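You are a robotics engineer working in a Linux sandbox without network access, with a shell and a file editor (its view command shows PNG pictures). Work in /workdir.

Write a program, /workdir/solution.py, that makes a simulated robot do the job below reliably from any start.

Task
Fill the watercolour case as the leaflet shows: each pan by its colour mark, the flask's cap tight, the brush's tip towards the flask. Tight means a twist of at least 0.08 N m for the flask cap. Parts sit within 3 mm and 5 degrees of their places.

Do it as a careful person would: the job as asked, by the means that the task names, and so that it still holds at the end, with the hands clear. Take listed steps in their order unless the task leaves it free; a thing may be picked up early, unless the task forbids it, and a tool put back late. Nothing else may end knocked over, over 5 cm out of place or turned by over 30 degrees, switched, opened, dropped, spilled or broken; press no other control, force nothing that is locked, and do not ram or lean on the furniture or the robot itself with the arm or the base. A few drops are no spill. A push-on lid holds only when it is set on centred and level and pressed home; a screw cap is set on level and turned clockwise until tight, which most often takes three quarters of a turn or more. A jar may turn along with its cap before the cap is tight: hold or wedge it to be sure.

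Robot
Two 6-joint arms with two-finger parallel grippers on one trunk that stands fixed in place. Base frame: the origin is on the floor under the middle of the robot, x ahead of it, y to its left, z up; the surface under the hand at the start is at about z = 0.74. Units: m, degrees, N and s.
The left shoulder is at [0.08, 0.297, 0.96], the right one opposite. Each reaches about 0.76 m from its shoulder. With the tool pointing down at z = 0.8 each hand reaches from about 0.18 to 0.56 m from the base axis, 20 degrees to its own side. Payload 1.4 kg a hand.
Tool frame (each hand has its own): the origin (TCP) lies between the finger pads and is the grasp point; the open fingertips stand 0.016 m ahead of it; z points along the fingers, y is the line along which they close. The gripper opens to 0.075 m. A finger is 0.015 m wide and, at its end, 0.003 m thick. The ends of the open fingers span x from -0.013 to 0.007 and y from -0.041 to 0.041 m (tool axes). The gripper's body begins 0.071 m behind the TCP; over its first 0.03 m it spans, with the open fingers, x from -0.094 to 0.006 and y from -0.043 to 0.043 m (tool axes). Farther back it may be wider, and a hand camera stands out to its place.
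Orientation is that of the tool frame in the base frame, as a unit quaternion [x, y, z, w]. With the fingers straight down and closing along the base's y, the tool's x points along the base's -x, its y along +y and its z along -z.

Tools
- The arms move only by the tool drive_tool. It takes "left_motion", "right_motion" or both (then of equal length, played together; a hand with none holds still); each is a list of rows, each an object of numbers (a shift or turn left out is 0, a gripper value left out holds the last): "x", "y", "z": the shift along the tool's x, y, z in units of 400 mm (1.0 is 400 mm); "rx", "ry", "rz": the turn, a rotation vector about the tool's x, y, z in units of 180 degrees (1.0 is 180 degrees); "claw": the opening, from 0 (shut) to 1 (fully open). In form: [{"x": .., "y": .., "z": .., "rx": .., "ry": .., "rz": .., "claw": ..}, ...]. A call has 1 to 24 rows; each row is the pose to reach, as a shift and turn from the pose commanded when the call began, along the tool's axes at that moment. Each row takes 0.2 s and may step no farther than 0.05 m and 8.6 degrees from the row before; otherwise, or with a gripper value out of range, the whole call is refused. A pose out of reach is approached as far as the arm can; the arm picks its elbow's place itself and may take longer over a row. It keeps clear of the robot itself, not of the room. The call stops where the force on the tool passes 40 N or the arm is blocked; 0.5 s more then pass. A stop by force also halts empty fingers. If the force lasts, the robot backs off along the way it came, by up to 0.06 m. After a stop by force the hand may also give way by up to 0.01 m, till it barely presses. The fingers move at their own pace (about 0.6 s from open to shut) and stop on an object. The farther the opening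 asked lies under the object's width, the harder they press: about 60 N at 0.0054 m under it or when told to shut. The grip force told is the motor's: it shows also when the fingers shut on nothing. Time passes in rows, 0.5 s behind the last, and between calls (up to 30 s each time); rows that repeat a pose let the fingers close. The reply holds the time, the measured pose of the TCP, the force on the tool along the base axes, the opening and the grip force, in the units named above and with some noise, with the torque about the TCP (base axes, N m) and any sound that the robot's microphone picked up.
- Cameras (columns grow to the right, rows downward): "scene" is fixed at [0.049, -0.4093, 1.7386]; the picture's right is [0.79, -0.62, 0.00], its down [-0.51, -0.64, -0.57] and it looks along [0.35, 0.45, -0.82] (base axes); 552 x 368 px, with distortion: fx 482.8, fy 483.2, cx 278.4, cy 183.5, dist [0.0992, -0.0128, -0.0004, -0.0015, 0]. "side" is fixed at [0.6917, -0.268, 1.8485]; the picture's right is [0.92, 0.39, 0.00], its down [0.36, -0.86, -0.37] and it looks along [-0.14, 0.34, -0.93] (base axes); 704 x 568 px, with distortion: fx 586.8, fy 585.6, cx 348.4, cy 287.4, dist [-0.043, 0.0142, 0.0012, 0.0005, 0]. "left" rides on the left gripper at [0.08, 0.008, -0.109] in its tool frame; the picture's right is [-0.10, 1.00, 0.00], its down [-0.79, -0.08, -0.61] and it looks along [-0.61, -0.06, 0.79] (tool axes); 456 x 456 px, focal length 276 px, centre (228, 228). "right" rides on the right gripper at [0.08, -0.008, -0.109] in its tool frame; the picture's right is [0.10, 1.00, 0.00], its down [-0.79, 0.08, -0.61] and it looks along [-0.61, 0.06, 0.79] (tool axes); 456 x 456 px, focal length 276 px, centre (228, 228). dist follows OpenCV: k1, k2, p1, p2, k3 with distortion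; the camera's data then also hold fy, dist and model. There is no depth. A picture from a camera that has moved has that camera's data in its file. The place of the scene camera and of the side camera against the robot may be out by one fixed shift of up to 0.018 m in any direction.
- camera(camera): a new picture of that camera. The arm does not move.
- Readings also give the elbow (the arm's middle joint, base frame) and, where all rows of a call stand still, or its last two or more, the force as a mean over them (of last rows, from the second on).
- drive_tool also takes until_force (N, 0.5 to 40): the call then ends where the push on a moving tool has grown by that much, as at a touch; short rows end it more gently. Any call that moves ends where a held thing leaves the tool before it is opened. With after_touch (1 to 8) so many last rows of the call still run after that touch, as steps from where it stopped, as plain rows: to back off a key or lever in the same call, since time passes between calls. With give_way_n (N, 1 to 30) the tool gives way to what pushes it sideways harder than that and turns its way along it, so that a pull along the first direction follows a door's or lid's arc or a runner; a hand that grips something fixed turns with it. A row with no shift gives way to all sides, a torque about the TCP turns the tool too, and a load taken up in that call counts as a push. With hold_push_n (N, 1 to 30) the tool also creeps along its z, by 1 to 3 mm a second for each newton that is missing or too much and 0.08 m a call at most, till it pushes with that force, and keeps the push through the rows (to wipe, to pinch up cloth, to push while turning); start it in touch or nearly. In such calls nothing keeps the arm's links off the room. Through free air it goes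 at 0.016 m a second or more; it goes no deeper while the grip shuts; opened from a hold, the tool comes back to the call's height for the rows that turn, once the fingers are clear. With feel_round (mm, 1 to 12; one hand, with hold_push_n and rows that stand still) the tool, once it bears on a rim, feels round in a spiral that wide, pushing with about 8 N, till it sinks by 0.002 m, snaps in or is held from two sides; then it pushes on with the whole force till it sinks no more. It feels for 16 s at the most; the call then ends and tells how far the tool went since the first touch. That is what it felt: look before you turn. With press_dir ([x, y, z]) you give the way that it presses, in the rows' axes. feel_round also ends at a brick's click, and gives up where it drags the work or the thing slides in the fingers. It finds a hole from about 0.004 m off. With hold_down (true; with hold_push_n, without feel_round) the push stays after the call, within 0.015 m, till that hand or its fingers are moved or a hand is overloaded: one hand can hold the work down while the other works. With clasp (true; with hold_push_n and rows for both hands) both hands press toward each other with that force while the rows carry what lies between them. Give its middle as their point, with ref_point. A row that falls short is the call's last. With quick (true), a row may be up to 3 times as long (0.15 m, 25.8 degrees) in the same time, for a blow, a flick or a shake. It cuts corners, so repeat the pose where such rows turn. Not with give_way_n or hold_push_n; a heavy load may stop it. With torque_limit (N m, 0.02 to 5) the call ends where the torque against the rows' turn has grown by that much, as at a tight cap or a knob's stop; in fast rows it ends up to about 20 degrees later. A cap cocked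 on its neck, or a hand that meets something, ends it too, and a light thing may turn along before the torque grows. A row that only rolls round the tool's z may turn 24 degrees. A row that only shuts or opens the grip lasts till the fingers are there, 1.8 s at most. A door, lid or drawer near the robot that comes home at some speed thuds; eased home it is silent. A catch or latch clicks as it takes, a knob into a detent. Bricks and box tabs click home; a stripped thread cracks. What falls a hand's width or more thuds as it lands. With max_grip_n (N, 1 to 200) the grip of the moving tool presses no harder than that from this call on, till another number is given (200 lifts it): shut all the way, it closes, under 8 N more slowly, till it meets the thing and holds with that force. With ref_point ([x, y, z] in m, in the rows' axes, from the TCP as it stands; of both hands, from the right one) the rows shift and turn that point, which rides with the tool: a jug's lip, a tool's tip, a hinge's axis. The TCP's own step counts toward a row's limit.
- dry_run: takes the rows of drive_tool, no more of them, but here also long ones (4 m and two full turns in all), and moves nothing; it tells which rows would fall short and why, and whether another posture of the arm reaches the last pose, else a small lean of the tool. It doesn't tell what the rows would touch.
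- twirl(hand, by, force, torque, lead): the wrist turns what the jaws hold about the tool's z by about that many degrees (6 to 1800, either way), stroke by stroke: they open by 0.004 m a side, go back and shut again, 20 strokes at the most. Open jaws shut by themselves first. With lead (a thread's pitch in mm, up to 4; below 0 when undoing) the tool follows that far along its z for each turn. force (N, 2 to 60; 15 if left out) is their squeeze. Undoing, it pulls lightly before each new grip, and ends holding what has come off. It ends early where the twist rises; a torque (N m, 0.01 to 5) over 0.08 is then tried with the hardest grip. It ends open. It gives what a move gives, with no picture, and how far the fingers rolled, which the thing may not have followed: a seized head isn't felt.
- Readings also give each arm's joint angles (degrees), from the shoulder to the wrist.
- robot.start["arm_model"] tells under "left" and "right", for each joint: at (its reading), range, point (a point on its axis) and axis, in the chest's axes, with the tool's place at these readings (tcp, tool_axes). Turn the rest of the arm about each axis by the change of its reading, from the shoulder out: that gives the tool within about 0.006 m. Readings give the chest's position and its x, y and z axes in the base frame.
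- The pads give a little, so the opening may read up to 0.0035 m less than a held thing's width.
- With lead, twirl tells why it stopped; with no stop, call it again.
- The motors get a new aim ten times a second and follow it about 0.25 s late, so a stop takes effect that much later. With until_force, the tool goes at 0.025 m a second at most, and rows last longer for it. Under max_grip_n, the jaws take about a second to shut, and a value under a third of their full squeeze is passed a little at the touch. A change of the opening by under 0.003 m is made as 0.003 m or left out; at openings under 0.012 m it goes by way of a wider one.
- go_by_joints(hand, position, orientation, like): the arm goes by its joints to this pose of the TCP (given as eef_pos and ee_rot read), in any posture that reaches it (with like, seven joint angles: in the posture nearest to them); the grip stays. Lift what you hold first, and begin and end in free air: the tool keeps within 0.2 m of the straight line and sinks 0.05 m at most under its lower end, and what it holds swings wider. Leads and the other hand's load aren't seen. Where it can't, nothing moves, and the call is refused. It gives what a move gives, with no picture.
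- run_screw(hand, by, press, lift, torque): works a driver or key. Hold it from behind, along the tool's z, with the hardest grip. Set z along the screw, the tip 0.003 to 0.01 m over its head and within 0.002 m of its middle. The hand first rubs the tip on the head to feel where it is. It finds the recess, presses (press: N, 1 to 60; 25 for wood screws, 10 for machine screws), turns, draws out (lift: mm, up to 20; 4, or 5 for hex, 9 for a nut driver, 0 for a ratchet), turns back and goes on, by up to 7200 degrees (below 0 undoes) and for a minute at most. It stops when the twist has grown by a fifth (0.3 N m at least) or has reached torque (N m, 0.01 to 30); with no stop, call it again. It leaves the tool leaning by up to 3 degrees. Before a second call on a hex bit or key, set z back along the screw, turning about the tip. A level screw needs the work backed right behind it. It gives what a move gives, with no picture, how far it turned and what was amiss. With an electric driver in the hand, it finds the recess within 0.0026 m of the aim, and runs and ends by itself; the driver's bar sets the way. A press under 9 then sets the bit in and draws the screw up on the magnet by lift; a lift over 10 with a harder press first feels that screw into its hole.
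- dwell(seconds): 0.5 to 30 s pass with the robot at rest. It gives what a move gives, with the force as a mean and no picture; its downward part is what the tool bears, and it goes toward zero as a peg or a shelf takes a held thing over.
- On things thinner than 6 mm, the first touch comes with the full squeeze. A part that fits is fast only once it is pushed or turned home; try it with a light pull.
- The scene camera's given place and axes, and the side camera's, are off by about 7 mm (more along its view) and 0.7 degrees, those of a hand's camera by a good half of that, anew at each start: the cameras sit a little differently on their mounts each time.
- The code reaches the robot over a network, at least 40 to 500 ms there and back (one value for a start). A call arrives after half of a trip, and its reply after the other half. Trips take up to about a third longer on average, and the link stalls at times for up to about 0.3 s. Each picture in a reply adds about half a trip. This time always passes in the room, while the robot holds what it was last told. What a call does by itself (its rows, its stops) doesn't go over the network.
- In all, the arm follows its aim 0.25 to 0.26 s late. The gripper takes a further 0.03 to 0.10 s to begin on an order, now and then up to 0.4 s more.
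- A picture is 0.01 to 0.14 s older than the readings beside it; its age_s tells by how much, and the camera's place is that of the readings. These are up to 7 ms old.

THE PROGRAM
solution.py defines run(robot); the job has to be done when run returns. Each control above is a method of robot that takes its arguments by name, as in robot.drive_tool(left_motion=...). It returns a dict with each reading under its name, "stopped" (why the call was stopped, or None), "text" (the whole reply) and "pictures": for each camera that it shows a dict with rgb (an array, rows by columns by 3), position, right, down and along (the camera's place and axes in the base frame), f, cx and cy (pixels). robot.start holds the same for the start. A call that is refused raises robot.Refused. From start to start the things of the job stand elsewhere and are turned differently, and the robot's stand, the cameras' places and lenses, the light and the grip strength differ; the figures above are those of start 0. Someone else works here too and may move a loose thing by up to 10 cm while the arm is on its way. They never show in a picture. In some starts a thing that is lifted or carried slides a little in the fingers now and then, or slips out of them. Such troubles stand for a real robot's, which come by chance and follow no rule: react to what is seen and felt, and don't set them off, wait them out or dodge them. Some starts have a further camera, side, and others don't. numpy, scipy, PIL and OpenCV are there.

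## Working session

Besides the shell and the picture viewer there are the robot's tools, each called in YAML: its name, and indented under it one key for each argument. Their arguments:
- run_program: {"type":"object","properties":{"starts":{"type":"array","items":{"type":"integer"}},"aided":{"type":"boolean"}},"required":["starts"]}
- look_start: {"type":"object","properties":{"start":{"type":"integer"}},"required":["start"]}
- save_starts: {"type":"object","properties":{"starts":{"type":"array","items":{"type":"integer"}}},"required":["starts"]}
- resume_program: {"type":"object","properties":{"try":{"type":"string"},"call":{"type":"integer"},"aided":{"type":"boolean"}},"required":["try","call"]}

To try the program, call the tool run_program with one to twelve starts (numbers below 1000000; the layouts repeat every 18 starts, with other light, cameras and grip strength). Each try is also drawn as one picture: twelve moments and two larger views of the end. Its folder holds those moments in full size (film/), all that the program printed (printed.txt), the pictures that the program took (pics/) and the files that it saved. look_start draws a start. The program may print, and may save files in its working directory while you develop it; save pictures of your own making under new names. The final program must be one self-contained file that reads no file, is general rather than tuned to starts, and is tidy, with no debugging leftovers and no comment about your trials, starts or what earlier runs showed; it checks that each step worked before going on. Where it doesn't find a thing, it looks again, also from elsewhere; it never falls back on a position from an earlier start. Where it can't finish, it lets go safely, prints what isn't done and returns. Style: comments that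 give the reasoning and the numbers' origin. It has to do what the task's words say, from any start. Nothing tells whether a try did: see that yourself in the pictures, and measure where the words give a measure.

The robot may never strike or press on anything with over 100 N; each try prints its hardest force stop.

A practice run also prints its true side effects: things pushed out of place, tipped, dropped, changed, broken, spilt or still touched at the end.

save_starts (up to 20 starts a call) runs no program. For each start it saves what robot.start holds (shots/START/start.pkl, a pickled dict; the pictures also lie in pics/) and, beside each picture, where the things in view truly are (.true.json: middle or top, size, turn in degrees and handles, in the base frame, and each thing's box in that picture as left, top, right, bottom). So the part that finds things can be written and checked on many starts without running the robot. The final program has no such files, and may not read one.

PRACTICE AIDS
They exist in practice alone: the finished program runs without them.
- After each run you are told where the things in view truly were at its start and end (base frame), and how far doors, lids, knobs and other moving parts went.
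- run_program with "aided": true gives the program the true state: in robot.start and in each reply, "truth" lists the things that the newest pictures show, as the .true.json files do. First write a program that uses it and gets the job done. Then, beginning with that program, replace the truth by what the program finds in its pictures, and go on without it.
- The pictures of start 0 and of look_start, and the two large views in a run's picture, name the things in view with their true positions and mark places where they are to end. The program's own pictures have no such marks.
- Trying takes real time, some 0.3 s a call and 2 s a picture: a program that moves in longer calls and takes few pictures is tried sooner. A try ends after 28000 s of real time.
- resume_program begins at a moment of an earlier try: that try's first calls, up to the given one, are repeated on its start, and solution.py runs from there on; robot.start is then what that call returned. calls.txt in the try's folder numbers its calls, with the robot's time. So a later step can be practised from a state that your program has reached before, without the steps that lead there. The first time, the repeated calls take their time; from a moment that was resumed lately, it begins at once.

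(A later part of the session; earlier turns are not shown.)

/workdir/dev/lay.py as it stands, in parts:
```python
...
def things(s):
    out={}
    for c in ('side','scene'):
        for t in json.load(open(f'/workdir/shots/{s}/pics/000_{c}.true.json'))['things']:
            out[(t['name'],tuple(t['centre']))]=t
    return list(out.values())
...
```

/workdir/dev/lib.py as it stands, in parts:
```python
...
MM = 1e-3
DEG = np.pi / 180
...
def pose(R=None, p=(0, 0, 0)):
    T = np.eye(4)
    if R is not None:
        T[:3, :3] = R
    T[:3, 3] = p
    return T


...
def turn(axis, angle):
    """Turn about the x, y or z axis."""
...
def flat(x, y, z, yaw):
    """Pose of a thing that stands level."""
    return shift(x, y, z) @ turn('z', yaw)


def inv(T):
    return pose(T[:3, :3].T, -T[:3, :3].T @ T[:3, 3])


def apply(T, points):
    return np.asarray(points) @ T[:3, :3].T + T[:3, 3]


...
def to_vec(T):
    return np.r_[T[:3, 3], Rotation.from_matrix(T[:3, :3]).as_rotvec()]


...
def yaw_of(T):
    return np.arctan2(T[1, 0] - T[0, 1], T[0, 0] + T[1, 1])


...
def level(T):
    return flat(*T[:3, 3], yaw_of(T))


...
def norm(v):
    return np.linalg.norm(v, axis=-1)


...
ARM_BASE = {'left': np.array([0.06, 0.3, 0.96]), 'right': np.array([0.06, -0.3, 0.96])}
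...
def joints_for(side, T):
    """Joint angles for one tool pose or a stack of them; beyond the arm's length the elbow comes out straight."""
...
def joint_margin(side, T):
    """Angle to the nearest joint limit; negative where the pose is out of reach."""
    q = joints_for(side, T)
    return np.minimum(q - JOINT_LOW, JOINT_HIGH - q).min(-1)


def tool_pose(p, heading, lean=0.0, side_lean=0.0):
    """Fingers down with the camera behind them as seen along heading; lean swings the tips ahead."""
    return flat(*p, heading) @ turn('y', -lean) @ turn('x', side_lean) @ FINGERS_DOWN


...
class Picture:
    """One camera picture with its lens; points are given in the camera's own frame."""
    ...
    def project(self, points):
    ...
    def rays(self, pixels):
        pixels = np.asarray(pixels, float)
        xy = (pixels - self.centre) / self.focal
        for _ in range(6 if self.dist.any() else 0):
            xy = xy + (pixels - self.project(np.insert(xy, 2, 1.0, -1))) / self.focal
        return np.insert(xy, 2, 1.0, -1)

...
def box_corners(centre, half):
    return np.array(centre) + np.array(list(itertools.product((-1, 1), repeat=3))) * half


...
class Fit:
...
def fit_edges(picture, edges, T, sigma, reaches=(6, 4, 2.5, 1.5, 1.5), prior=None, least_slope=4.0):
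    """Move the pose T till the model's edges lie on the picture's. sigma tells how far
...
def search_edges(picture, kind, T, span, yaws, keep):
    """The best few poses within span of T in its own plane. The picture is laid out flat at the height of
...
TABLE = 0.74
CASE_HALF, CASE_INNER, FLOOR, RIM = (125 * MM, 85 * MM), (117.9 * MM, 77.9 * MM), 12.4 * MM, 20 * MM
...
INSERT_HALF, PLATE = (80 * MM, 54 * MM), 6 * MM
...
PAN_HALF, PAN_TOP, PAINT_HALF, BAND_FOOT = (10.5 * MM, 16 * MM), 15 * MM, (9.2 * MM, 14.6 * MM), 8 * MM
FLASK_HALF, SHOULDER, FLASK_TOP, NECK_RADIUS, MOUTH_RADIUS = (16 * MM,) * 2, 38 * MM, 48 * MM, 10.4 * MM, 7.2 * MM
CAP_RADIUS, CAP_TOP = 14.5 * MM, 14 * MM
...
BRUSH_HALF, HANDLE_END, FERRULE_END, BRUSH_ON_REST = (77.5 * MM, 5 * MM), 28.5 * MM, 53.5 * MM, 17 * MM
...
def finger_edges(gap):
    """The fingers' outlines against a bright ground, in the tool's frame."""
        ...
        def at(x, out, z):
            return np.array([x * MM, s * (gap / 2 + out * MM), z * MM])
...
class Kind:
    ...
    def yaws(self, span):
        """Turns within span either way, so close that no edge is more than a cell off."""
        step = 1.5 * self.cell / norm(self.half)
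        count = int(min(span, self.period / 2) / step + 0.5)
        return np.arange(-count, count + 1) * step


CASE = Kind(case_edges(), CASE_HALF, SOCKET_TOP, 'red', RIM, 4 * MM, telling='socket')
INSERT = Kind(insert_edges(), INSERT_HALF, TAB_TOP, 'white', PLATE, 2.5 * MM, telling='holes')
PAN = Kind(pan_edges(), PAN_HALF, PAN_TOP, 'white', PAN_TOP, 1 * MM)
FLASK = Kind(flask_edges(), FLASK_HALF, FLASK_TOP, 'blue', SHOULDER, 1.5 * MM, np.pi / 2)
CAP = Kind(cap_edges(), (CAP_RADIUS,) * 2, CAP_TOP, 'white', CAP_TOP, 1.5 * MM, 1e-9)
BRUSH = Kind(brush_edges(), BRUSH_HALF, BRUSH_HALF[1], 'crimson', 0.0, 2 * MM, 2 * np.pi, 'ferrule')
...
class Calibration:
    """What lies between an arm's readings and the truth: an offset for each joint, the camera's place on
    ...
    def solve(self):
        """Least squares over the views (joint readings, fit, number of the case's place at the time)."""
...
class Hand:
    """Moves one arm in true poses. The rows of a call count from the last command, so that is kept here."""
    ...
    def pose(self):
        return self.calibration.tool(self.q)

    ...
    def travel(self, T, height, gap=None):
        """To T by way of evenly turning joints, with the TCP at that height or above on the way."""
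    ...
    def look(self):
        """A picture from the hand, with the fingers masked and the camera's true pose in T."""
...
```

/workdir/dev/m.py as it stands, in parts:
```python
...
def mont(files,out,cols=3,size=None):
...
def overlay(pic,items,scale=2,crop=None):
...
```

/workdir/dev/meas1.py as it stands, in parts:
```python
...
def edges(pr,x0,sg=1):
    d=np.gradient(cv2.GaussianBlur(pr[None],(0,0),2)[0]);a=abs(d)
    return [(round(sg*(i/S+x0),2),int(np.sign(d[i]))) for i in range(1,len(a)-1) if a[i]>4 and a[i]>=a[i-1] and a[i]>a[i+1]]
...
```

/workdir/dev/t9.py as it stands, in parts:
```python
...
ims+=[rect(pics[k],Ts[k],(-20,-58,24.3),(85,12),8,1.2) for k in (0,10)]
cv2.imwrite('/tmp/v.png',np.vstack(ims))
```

```bash
cd /workdir; cat > parts/p5_find.py <<'E'


# ---------------------------------------------------------------- finding things

# The paints as the hand cameras show them, against a grey table.
PAINTS = {'yellow': (215, 170, 35), 'orange': (220, 105, 30), 'red': (185, 40, 45), 'purple': (120, 55, 150),
          'blue': (45, 75, 175), 'green': (45, 130, 60), 'brown': (110, 62, 42), 'black': (42, 42, 45)}
KINDS = {'case': CASE, 'insert': INSERT, 'flask': FLASK, 'cap': CAP, 'brush': BRUSH, **dict.fromkeys(PAINTS, PAN)}


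def patch(centre, half):
    return np.array([(centre[0] + x * half[0], centre[1] + y * half[1], centre[2])
                     for x in (-1, -0.5, 0, 0.5, 1) for y in (-1, -0.5, 0, 0.5, 1)])


def paint_distances(colour):
    """How far a colour is from each paint. Shade and glare change brightness, so that counts little."""
    ratios = np.log(colour + 10.0) - np.log(np.array(list(PAINTS.values())) + 10.0)
    mean = ratios.mean(1, keepdims=True)
    return np.hypot(norm(ratios - mean), 0.3 * mean[:, 0])


def looks_right(picture, kind, fit):
    """Whether the thing inside the fitted edges has the colour of its kind; a pan's paint is noted."""
    spots = {CASE: patch((0, 0, FLOOR), (0.11, 0.07)), INSERT: patch((0, 0, PLATE), (0.072, 0.005)),
             PAN: patch((0, 0, PAN_TOP), (0.006, 0.011)), FLASK: patch((0, 0, SHOULDER), (0.014, 0.014)),
             CAP: patch((0, 0, CAP_TOP), (0.008, 0.008)), BRUSH: patch((-0.02, 0, 0), (0.04, 0.003))}[kind]
    if kind is CASE:       # the floor may be covered by the insert, the rim never is
        spots = CASE.edges.points[CASE.edges.parts == 'rim'] * (0.97, 0.96, 1)
    colour = picture.colour(apply(fit.T, spots))
    if colour is None:
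        return False
    red, green, blue = fit.colour = colour
    if kind is PAN:
        fit.paint = list(PAINTS)[paint_distances(colour).argmin()]
        return paint_distances(colour).min() < 0.5
    white = colour.min() > max(0.68 * colour.max(), 70)
    return {CASE: red > 1.45 * blue, INSERT: white, CAP: white, FLASK: blue > 1.15 * red, BRUSH: red > 1.8 * green}[kind]


def facing(T):
    """The brush's frame rolled so that its z points to the camera: it looks the same from all sides."""
    eye = inv(T)[:3, 3]
    return T @ turn('x', np.arctan2(-eye[1], eye[2]))


def fit_thing(picture, kind, T, slack=(8 * MM, 0.2), unsure=None, reaches=(4, 2.5, 1.5, 1.5)):
    """Fit a thing near T (camera frame). slack is the doubt about its place and turn in its own plane,
    unsure that about its height and tilt, which by default is the camera's own."""
    height, tilt = unsure or ((1.5 * MM, 0.5 * DEG) if picture.calibration.views else (15 * MM, 3 * DEG))
    sigma = np.array([slack[0], slack[0], height, tilt, tilt, slack[1]])
    if kind is BRUSH:
        T = facing(T)
    fit = fit_edges(picture, kind.edges, T, sigma, reaches)
    fit.world = picture.T @ fit.T
    if kind is BRUSH:
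        axis = fit.world[:3, 0]
        fit.world = flat(*fit.world[:3, 3], np.arctan2(axis[1], axis[0])) @ turn('y', -np.arcsin(axis[2]))
        fit.T = inv(picture.T) @ fit.world
    return fit


def agrees(fit, part, least=0.6):
    good, count = fit.parts.get(part, (0, 0))
    return count >= 5 and good >= least * count


def spot(picture, kind, guess, span, turns=np.pi, keep=2):
    """All convincing fits of that kind within span and turns of the guess (base frame), the best first."""
    fits = []
    for T in search_edges(picture, kind, inv(picture.T) @ guess, span, kind.yaws(turns), keep):
        big = kind in (CASE, INSERT)
        fit = fit_thing(picture, kind, T, reaches=(6, 4, 2.5, 1.5, 1.5) if big else (2.5, 1.5, 1.5))
        if big and turns > np.pi / 2:           # their outlines fit either way round
            twin = fit_thing(picture, kind, fit.T @ turn('z', np.pi))
            fit = max(fit, twin, key=lambda f: np.dot(f.parts.get(kind.telling, (0, 0)), (2, -1)))
        if kind.telling and turns > np.pi / 2 and not agrees(fit, kind.telling):
            continue
        if fit.share > 0.7 and fit.count > (0.25 if big else 0.5) * len(kind.edges.points) and looks_right(picture, kind, fit):
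            fits.append(fit)
    return sorted(fits, key=lambda f: -f.count * f.share)


def viewpoints(hand, target, heights, row=125):
    """Poses within easy reach from which the target shows at that row, above the fingertips. They keep
    short of x = 0.62 m, as the leaflet stands behind the things. Each comes with a cost."""
    found = []
    for height, swing, lean, side_lean in itertools.product(
            heights, np.arange(-70, 71, 17.5) * DEG, np.arange(0, 46, 7.5) * DEG, (-14 * DEG, 0, 14 * DEG)):
        T = tool_pose((0, 0, height), hand.azimuth(target) + swing, lean, side_lean)
        camera = T @ hand.calibration.mount
        ray = camera[:3, :3] @ (0, (row - 228) / 276, 1)
        distance = (target[2] - camera[2, 3]) / ray[2]
        T[:2, 3] = target[:2] - (camera[:3, 3] + distance * ray)[:2]
        if joint_margin(hand.side, T) > 10 * DEG and 0.15 < T[0, 3] < 0.62 and hand.outward * T[1, 3] > -0.17:
            found.append((distance + 0.15 * (lean + abs(side_lean)) + 0.05 * abs(swing), T))
    return sorted(found, key=lambda entry: entry[0])


class Scene:
    """Both hands, and where each thing was last seen."""

    HIGH = 1.0         # from this height a pan is 15 pixels wide, and eight views cover an arm's reach
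    SCAN = [(50, 0.25, 0), (5, 0.25, 0), (-40, 0.25, 0), (-45, 0.38, 10), (-5, 0.38, 10), (35, 0.38, 10),
            (15, 0.5, 24), (-25, 0.5, 24)]        # azimuth outward, distance from the arm's base, lean

    def __init__(self, robot):
        self.hands = [Hand(robot, 'left'), Hand(robot, 'right')]
        self.at, self.case_moves = {}, 0

    def post(self, hand, azimuth, distance, lean=0):
        heading = hand.outward * azimuth * DEG
        p = ARM_BASE[hand.side][:2] + distance * np.array([np.cos(heading), np.sin(heading)])
        return tool_pose((*p, self.HIGH), heading, lean * DEG)

    def use(self, hand):
        """Get the other hand out of the way."""
        for other in self.hands:
            rest = self.post(other, *self.SCAN[0])
            if other is not hand and norm(other.pose[:3, 3] - rest[:3, 3]) > 0.04:
                other.travel(rest, TABLE + 0.14)

    def scan(self, swing=0):
        pictures = []
        for hand in self.hands[::-1]:
            self.use(hand)
            for azimuth, distance, lean in self.SCAN:
                hand.travel(self.post(hand, azimuth + swing, distance, lean), TABLE + 0.14, Hand.FULL_GAP)
                pictures.append(hand.look())
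        return pictures

    @staticmethod
    def sightings(pictures, kind, z=TABLE):
        """Fits of that kind anywhere on the table in these pictures, the best first."""
        fits = []
        for picture in pictures:
            ray = picture.T[:3, :3] @ picture.rays((228, 130))
            middle = picture.T[:3, 3] + ray * (z - picture.T[2, 3]) / ray[2]
            for fit in spot(picture, kind, flat(*middle, 0), 0.3, keep=10 if kind is PAN else 3):
                fit.quality = fit.share * (fit.count / len(kind.edges.points)) - norm(fit.T[:3, 3])
                if 0.12 < fit.world[0, 3] < 0.9 and abs(fit.world[1, 3]) < 0.72:
                    fits.append(fit)
        return sorted(fits, key=lambda f: -f.quality)

    def see_case(self, hand, picture, span=0.04):
        """Find the case in the picture and add the view to the hand's calibration."""
        fits = spot(picture, CASE, self.at['case'], span, 8 * DEG)
        if not fits:
            fits = spot(picture, CASE, self.at['case'], 0.15)
            self.case_moves += bool(fits)
        if fits:
            self.at['case'] = flat(*fits[0].world[:2, 3], TABLE, yaw_of(fits[0].world))
            if fits[0].share > 0.85:
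                hand.calibration.views.append((picture.q, fits[0], self.case_moves))
                hand.calibration.solve()
        return fits[0] if fits else None

    def calibrate(self, hand, count=8):
        """Look at the case in postures as unlike as may be, then at the fingers in front of its bright floor."""
        self.use(hand)
        choices = [T for cost, T in viewpoints(hand, self.at['case'][:3, 3], TABLE + np.array([0.11, 0.17, 0.24]))
                   if cost < 0.62]
        q = joints_for(hand.side, np.array(choices)) * (1, 1, 0.7, 0.7, 1, 0.3)
        chosen = [0]
        while len(chosen) < count:
            chosen.append(norm(q[:, None] - q[chosen]).min(1).argmax())
        for k in chosen[:1] + sorted(chosen[1:], key=lambda k: q[k, 5]):
            hand.travel(choices[k], TABLE + 0.11, Hand.FULL_GAP)
            self.see_case(hand, hand.look())
        for _, T in viewpoints(hand, self.at['case'][:3, 3], TABLE + np.array([0.11, 0.14]), row=215)[:20:5]:
            hand.travel(T, TABLE + 0.11, 0.05)
            picture = hand.look()
            self.see_case(hand, picture)
            picture.clear[:] = 0
            floor = picture.project(apply(inv(picture.T) @ self.at['case'], box_corners((0, 0, RIM), (*CASE_INNER, 0))))
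            cv2.fillConvexPoly(picture.clear, cv2.convexHull(np.rint(floor).astype(np.int32)), 1)
            fit = fit_edges(picture, finger_edges(hand.gap), inv(hand.calibration.mount),
                            np.repeat((5 * MM, 0.4 * DEG), 3), (10, 6, 3, 1.5, 1.5))
            if fit.share > 0.8 and fit.count > 70 and agrees(fit, 'tip'):
                fit.information += np.diag(np.repeat((0, (0.2 * DEG) ** -2), 3))
                hand.calibration.fingers = fit
                hand.calibration.solve()
                return True
        return False

    def note(self, pictures):
        """Take the places of all things from a scan."""
        for name, z in (('insert', TABLE), ('flask', TABLE), ('cap', TABLE), ('brush', TABLE + BRUSH_ON_REST)):
            for fit in self.sightings(pictures, KINDS[name], z)[:1]:
                self.at[name] = level(fit.world)
        for fit in self.sightings(pictures, PAN)[::-1]:
            self.at[fit.paint] = level(fit.world)
E
cat > dev/hooks.py <<'E'


# ======== dev hooks
import pickle, time, sys, json
np.set_printoptions(linewidth=200, suppress=True, precision=2)
MD = np.repeat((1e3, 1 / DEG), 3)
PICS = []
_look = Hand.look
def _logged_look(self):
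    p = _look(self)
    PICS.append(p); p.number = len(PICS) - 1; p.gap = self.gap
    return p
Hand.look = _logged_look
def dump(extra=None):
    pickle.dump(dict(extra=extra, pics=[dict(rgb=p.rgb.astype(np.uint8), given=p.given, q=p.q, side=p.calibration.side, gap=p.gap, clear=np.packbits(p.clear),
        values=p.calibration.values, mount=p.calibration.given_mount) for p in PICS]), open('log.pkl', 'wb'))
E
cat > dev/build.sh <<'E'
cd /workdir/parts; cat p[0-9]*.py > /workdir/dev/lib.py
if [ -n "$1" ]; then cat /workdir/dev/lib.py /workdir/dev/hooks.py /workdir/dev/$1 > /workdir/solution.py; fi
E
cat > dev/x1.py <<'E'
def run(robot):
    try:
        t=time.process_time()
        s=Scene(robot)
        pics=s.scan()
        fits=s.sightings(pics,CASE)
        print([(f.count,round(f.share,2),(f.world[:3,3]*1e3).round(),round(yaw_of(f.world)/DEG)) for f in fits][:3])
        s.at['case']=flat(*fits[0].world[:2,3],TABLE,yaw_of(fits[0].world))
        for h in s.hands:
            ok=s.calibrate(h); c=h.calibration
            print(h.side,ok,len(c.views),'off',c.values[:6]/DEG,'mount',c.values[6:12]*MD,c.values[12]*1e3,'rms',(c.misses*MD).std(0),'fing',c.misses[-1]*MD)
        s.note(pics)
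        print({k:(round(T[0,3]*1e3),round(T[1,3]*1e3),round(T[2,3]*1e3),round(yaw_of(T)/DEG)) for k,T in s.at.items()},time.process_time()-t)
    finally: dump()
E
sh dev/build.sh x1.py
```

```text
(no output)
```

run_program:
  starts: [19,20]
  aided: true

```text
start 19: the program ran to its end; ended at 114 s after 75 calls; force stops 0; side effects: none; picture: runs/013_start19/film.png
truly, at the start (base frame, m): watercolour case middle [0.503, -0.053, 0.752], turned -90.0 degrees; pan insert middle [0.536, 0.179, 0.751], turned 88.0 degrees; paint pan middle [0.381, -0.251, 0.747], turned -66.0 degrees; paint pan middle [0.336, 0.085, 0.747], turned 123.0 degrees; paint pan middle [0.434, 0.413, 0.747], turned 128.0 degrees; paint pan middle [0.368, -0.392, 0.747], turned -49.0 degrees; paint pan middle [0.377, 0.028, 0.747], turned -114.0 degrees; paint pan middle [0.359, -0.128, 0.747], turned 23.0 degrees; paint pan middle [0.269, -0.209, 0.747], turned -127.0 degrees; paint pan middle [0.423, 0.279, 0.747], turned -160.0 degrees; water flask middle [0.476, -0.241, 0.764], turned -91.0 degrees; wash brush middle [0.614, -0.29, 0.757], turned -73.0 degrees; flask cap middle [0.543, -0.251, 0.747], turned 139.0 degrees; brush rest middle [0.611, -0.282, 0.748], turned -73.0 degrees
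truly, at the end (base frame, m): watercolour case middle [0.503, -0.053, 0.752], turned -90.0 degrees; pan insert middle [0.536, 0.179, 0.751], turned 88.0 degrees; paint pan middle [0.381, -0.251, 0.747], turned -66.0 degrees; paint pan middle [0.336, 0.085, 0.747], turned 123.0 degrees; paint pan middle [0.434, 0.413, 0.747], turned 128.0 degrees; paint pan middle [0.368, -0.392, 0.747], turned -49.0 degrees; paint pan middle [0.377, 0.028, 0.747], turned -114.0 degrees; paint pan middle [0.359, -0.128, 0.747], turned 23.0 degrees; paint pan middle [0.269, -0.209, 0.747], turned -127.0 degrees; paint pan middle [0.423, 0.279, 0.747], turned -160.0 degrees; water flask middle [0.476, -0.241, 0.764], turned -91.0 degrees; wash brush middle [0.614, -0.29, 0.757], turned -73.0 degrees; flask cap middle [0.543, -0.251, 0.747], turned 139.0 degrees; brush rest middle [0.611, -0.282, 0.748], turned -73.0 degrees; leaflet middle [0.815, 0.099, 0.873], turned -106.0 degrees
[(np.int64(274), np.float64(1.0), array([506., -49., 743.]), -89), (np.int64(238), np.float64(1.0), array([504., -55., 741.]), -91), (np.int64(264), np.float64(1.0), array([502., -57., 734.]), -90)]
left True 4 off [ 0.06 -0.47  0.86  0.14  0.71  0.76] mount [ 0.8   2.09 -0.22  0.25  0.31 -0.15] -2.7692269420154516 rms [1.26 0.81 1.29 0.05 0.14 0.13] fing [-0.04 -0.01  0.01 -0.03  0.26  0.01]
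right True 6 off [-0.01  0.04  0.14  0.04  0.81 -0.13] mount [-4.03 -1.26 -1.4  -0.1   0.76  0.11] -0.6173182379793204 rms [1.41 0.49 0.73 0.07 0.2  0.26] fing [-0.01  0.04  0.29  0.11  0.43  0.21]
{'case': (498, -47, 740, -90), 'insert': (531, 185, 735, 88), 'cap': (540, -249, 740, -5), 'brush': (608, -287, 756, -73), 'blue': (375, 32, 741, 66), 'yellow': (376, -251, 741, -65), 'purple': (360, -391, 740, -48), 'brown': (265, -205, 740, 52), 'red': (418, 415, 738, -52), 'green': (356, -125, 740, 24), 'black': (413, 285, 740, 20), 'orange': (330, 90, 740, -58)} 73.393135121

start 20: the program ran to its end; ended at 138 s after 84 calls; force stops 0; side effects: none; picture: runs/013_start20/film.png
truly, at the start (base frame, m): watercolour case middle [0.708, -0.102, 0.752], turned 19.0 degrees; pan insert middle [0.726, 0.266, 0.751], turned -176.0 degrees; paint pan middle [0.434, -0.282, 0.747], turned -96.0 degrees; paint pan middle [0.389, -0.007, 0.747], turned 66.0 degrees; paint pan middle [0.562, 0.121, 0.747], turned -52.0 degrees; paint pan middle [0.504, -0.489, 0.747], turned 92.0 degrees; paint pan middle [0.434, -0.117, 0.747], turned 0.0 degrees; paint pan middle [0.514, -0.215, 0.747], turned -25.0 degrees; paint pan middle [0.564, -0.294, 0.747], turned -110.0 degrees; paint pan middle [0.457, 0.125, 0.747], turned 175.0 degrees; water flask middle [0.656, -0.284, 0.764], turned 94.0 degrees; wash brush middle [0.77, -0.344, 0.757], turned -116.0 degrees; flask cap middle [0.546, -0.422, 0.747], turned 16.0 degrees
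truly, at the end (base frame, m): watercolour case middle [0.708, -0.102, 0.752], turned 19.0 degrees; pan insert middle [0.726, 0.266, 0.751], turned -176.0 degrees; paint pan middle [0.434, -0.282, 0.747], turned -96.0 degrees; paint pan middle [0.389, -0.007, 0.747], turned 66.0 degrees; paint pan middle [0.562, 0.121, 0.747], turned -52.0 degrees; paint pan middle [0.504, -0.489, 0.747], turned 92.0 degrees; paint pan middle [0.434, -0.117, 0.747], turned 0.0 degrees; paint pan middle [0.514, -0.215, 0.747], turned -25.0 degrees; paint pan middle [0.564, -0.294, 0.747], turned -110.0 degrees; paint pan middle [0.457, 0.125, 0.747], turned 175.0 degrees; water flask middle [0.656, -0.284, 0.764], turned 94.0 degrees; wash brush middle [0.77, -0.344, 0.757], turned -116.0 degrees; flask cap middle [0.546, -0.422, 0.747], turned 16.0 degrees; brush rest middle [0.773, -0.336, 0.748], turned -116.0 degrees; leaflet middle [0.974, -0.114, 0.873], turned -90.0 degrees
[(np.int64(219), np.float64(1.0), array([719., -95., 747.]), 19)]
left False 6 off [-0.05  0.41 -0.65 -2.41  2.63  1.52] mount [-0.46 -2.41 -1.    0.07 -0.33 -0.14] 2.596468850965586 rms [0.95 1.08 0.53 0.05 0.04 0.09] fing [ 0.53  1.16 -0.31  0.06  0.05  0.05]
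right True 6 off [ 0.05 -0.31  0.57  1.59  0.89  0.34] mount [ 3.48  1.45 -3.6   0.16 -0.24  0.01] -0.8214829804035431 rms [0.91 1.25 0.59 0.07 0.11 0.12] fing [ 0.08  0.07 -0.16  0.02  0.27  0.  ]
{'case': (700, -97, 740, 19), 'insert': (742, 277, 736, -176), 'flask': (676, -275, 739, 4), 'cap': (533, -423, 740, 4), 'brush': (762, -339, 755, -115), 'brown': (405, -4, 740, 66), 'green': (534, -207, 740, -25), 'black': (468, 134, 740, -5), 'red': (576, 124, 740, -51), 'purple': (494, -489, 740, -89), 'blue': (450, -114, 740, 0), 'yellow': (424, -281, 740, 84)} 75.642848604
```

```bash
cd /workdir/dev; cat > off.py <<'E'
from lib import *
import pickle,m,time,glob
np.set_printoptions(linewidth=200,suppress=True,precision=2)
MD=np.repeat((1e3,1/DEG),3)
def load(run,final=False):
    f=glob.glob(f'/workdir/runs/{run}*/log.pkl')[0]
    D=pickle.load(open(f,'rb')); out=[]
    last={e['side']:e['values'] for e in D['pics']}
    for k,e in enumerate(D['pics']):
        c=Calibration(e['side'],e['mount']); c.values=last[e['side']] if final else e['values']; c.views=[1] if c.values.any() else []
        G=e['given']; p=Picture(dict(rgb=e['rgb'],right=G[:3,0],down=G[:3,1],along=G[:3,2],position=G[:3,3],f=276.2,cx=228,cy=228),c)
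        p.clear=np.unpackbits(e['clear']).reshape(456,456).copy(); p.gap=e['gap']; p.number=k; out.append(p)
    return out,D['extra']
def show(ps,items=None,scale=.75,cols=5,crop=(0,0,456,320),gain=1.3,out='/tmp/v.png'):
    ims=[]
    for k,p in enumerate(ps):
        im=m.overlay(p,items[k] if items else [],scale,crop); im=np.clip(im*float(gain),0,255).astype(np.uint8)
        cv2.putText(im,str(p.number),(4,16),0,.5,(0,255,255),1); ims.append(im)
    m.mont(ims,out,cols)
E
cat > t10.py <<'E'
from off import *
ps,_=load('013_start19',True); print(len(ps))
C=flat(.503,-.053,.74,-90*DEG); it=[]
for p in ps[16:]:
    t=time.time(); Ts=search_edges(p,CASE,inv(p.T)@C,.04,CASE.yaws(8*DEG),2); t=time.time()-t
    fs=[fit_thing(p,CASE,T,reaches=(6,4,2.5,1.5,1.5)) for T in Ts]
    print(p.number,round(t,2),[(int(f.count),round(float(f.share),2),looks_right(p,CASE,f),to_vec(inv(C)@f.world)*MD) for f in fs][:1])
    it.append([(CASE.edges,f.T,(0,255,0)) for f in fs[:1]])
show(ps[16:26],it)
E
python t10.py
```

```text
34
16 0.02 [(203, 1.0, np.True_, array([-0.07, -2.94, -1.28,  0.08,  0.06, -0.27]))]
17 0.02 [(324, 0.99, np.True_, array([-4.16, -3.42, -3.85,  0.01,  0.32, -0.19]))]
18 0.02 [(288, 1.0, np.True_, array([-5.61, -2.51, -6.33, -0.17,  0.52,  0.01]))]
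19 0.02 [(254, 1.0, np.True_, array([-1.06, -1.87, -2.69,  0.07,  0.05,  0.1 ]))]
20 0.02 [(285, 1.0, np.True_, array([-4.9 , -0.32, -3.65, -0.14,  0.17,  0.47]))]
21 0.02 [(325, 0.99, np.True_, array([-0.45, -2.12,  0.49, -0.01, -0.18, -0.01]))]
22 0.02 [(324, 0.98, np.True_, array([-3.55, -0.3 , -1.26, -0.09,  0.02,  0.07]))]
23 0.02 [(313, 0.98, np.True_, array([-0.02, -2.14,  2.02,  0.02, -0.15, -0.29]))]
24 0.02 [(65, 0.36, np.True_, array([  9.34, -23.82,   3.04,   0.35,  -0.25,  -0.61]))]
25 0.02 [(233, 1.0, np.True_, array([-4.25, -1.48, -0.07, -0.01,  0.12,  0.34]))]
26 0.02 [(224, 0.8, np.True_, array([ 5.57,  2.61, -0.75,  0.54,  0.5 ,  1.63]))]
27 0.02 [(332, 0.97, np.True_, array([-6.28, -2.  ,  1.12, -0.17,  0.22,  0.33]))]
28 0.02 [(274, 1.0, np.True_, array([-2.35, -1.08,  0.14, -0.11,  0.15, -0.27]))]
29 0.02 [(293, 0.97, np.True_, array([-2.46, -1.3 , -1.52, -0.12, -0.06, -0.12]))]
30 0.02 [(227, 1.0, np.True_, array([-5.37, -2.08, -0.63,  0.04, -0.05,  0.26]))]
31 0.02 [(289, 0.94, np.True_, array([-1.6 , -3.06, -2.69, -0.23, -0.29,  0.13]))]
32 0.02 [(197, 0.68, np.True_, array([25.09, -4.53, -0.81, -0.28,  0.15,  0.32]))]
33 0.02 [(66, 0.39, np.True_, array([-20.37, -16.76,  -0.56,  -0.25,   0.22,   0.71]))]
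```

View /tmp/v.png

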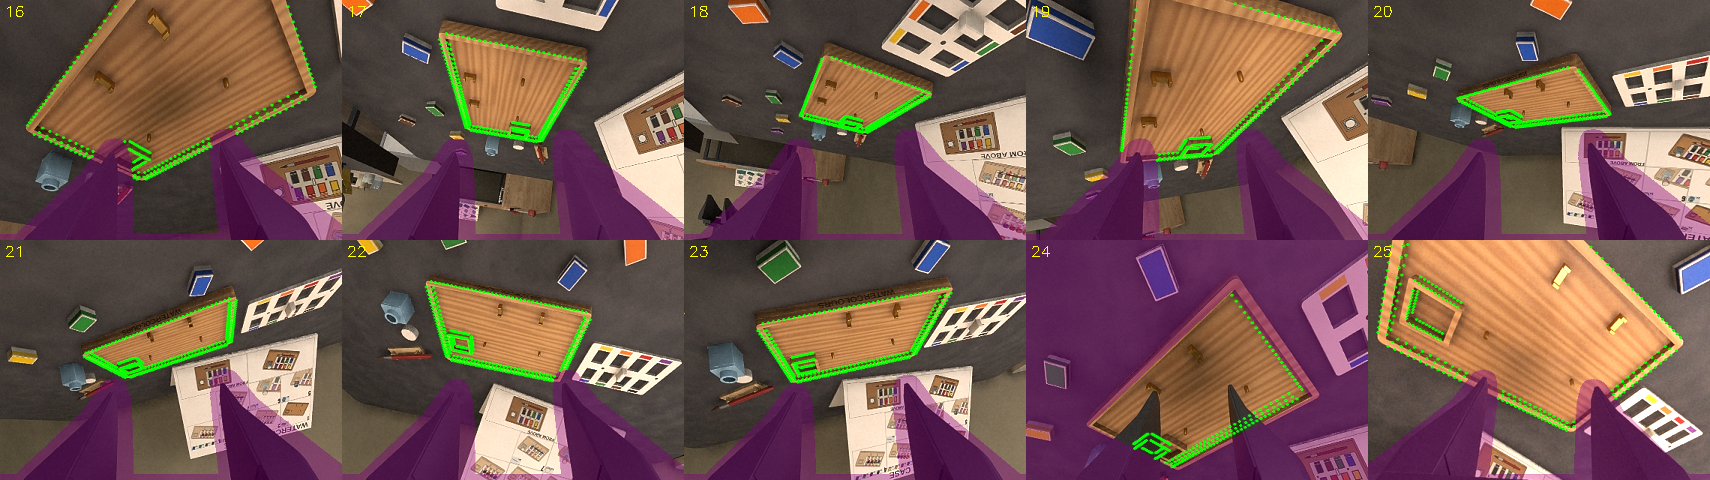

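```bash
cd /workdir/dev; cat > t11.py <<'E'
from off import *
ps,_=load('013_start19',True)
for n,k in (('case',CASE),('insert',INSERT),('pan',PAN),('flask',FLASK),('cap',CAP),('brush',BRUSH)):
    t=time.time(); f=Scene.sightings(ps[3:5],k,TABLE+(.017 if k is BRUSH else 0)); print(n,len(k.yaws(np.pi)),round((time.time()-t)/2,2),len(f))
F=flat(.476,-.241,.74,-91*DEG); it=[]
for p in ps[:8]:
    Ts=search_edges(p,FLASK,inv(p.T)@F,.04,FLASK.yaws(np.pi),1); fs=[fit_thing(p,FLASK,T,reaches=(2.5,1.5,1.5)) for T in Ts]
    print(p.number,[(int(f.count),len(FLASK.edges.points),round(float(f.share),2),looks_right(p,FLASK,f),f.colour,to_vec(inv(F)@f.world)*MD) for f in fs if f.count][:1])
import timeit
a=np.random.rand(640,640).astype(np.float32)
print(timeit.timeit(lambda:cv2.dft(a),number=10)/10,timeit.timeit(lambda:cv2.dft(a,nonzeroRows=45),number=10)/10,timeit.timeit(lambda:cv2.mulSpectrums(a,a,0,conjB=True),number=10)/10,timeit.timeit(lambda:a[5:605,5:605]*.3+a[:600,:600],number=10)/10)
E
python t11.py
```

```text
case 81 0.42 2
insert 81 0.63 1
pan 41 1.53 2
flask 17 0.3 0
cap 1 0.05 2
brush 163 1.53 0
0 []
1 [(21, 192, 0.25, np.False_, array([234.11, 206.71, 185.  ], dtype=float32), array([  8.24,  38.29,  -0.03,   0.04,  -0.07, -38.09]))]
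2 [(76, 192, 0.93, np.False_, array([136.22, 146.72, 150.  ], dtype=float32), array([-4.48, -1.71, -0.07,  0.36, -0.44,  0.38]))]
3 []
4 [(87, 192, 1.0, np.True_, array([115.89, 127.11, 133.86], dtype=float32), array([-1.1 , -1.74, -0.16,  0.38, -0.1 ,  0.35]))]
5 []
6 []
7 []
0.0005785193999599869 0.0008784307000041736 0.00021611310003208928 0.00014476510000349663
```

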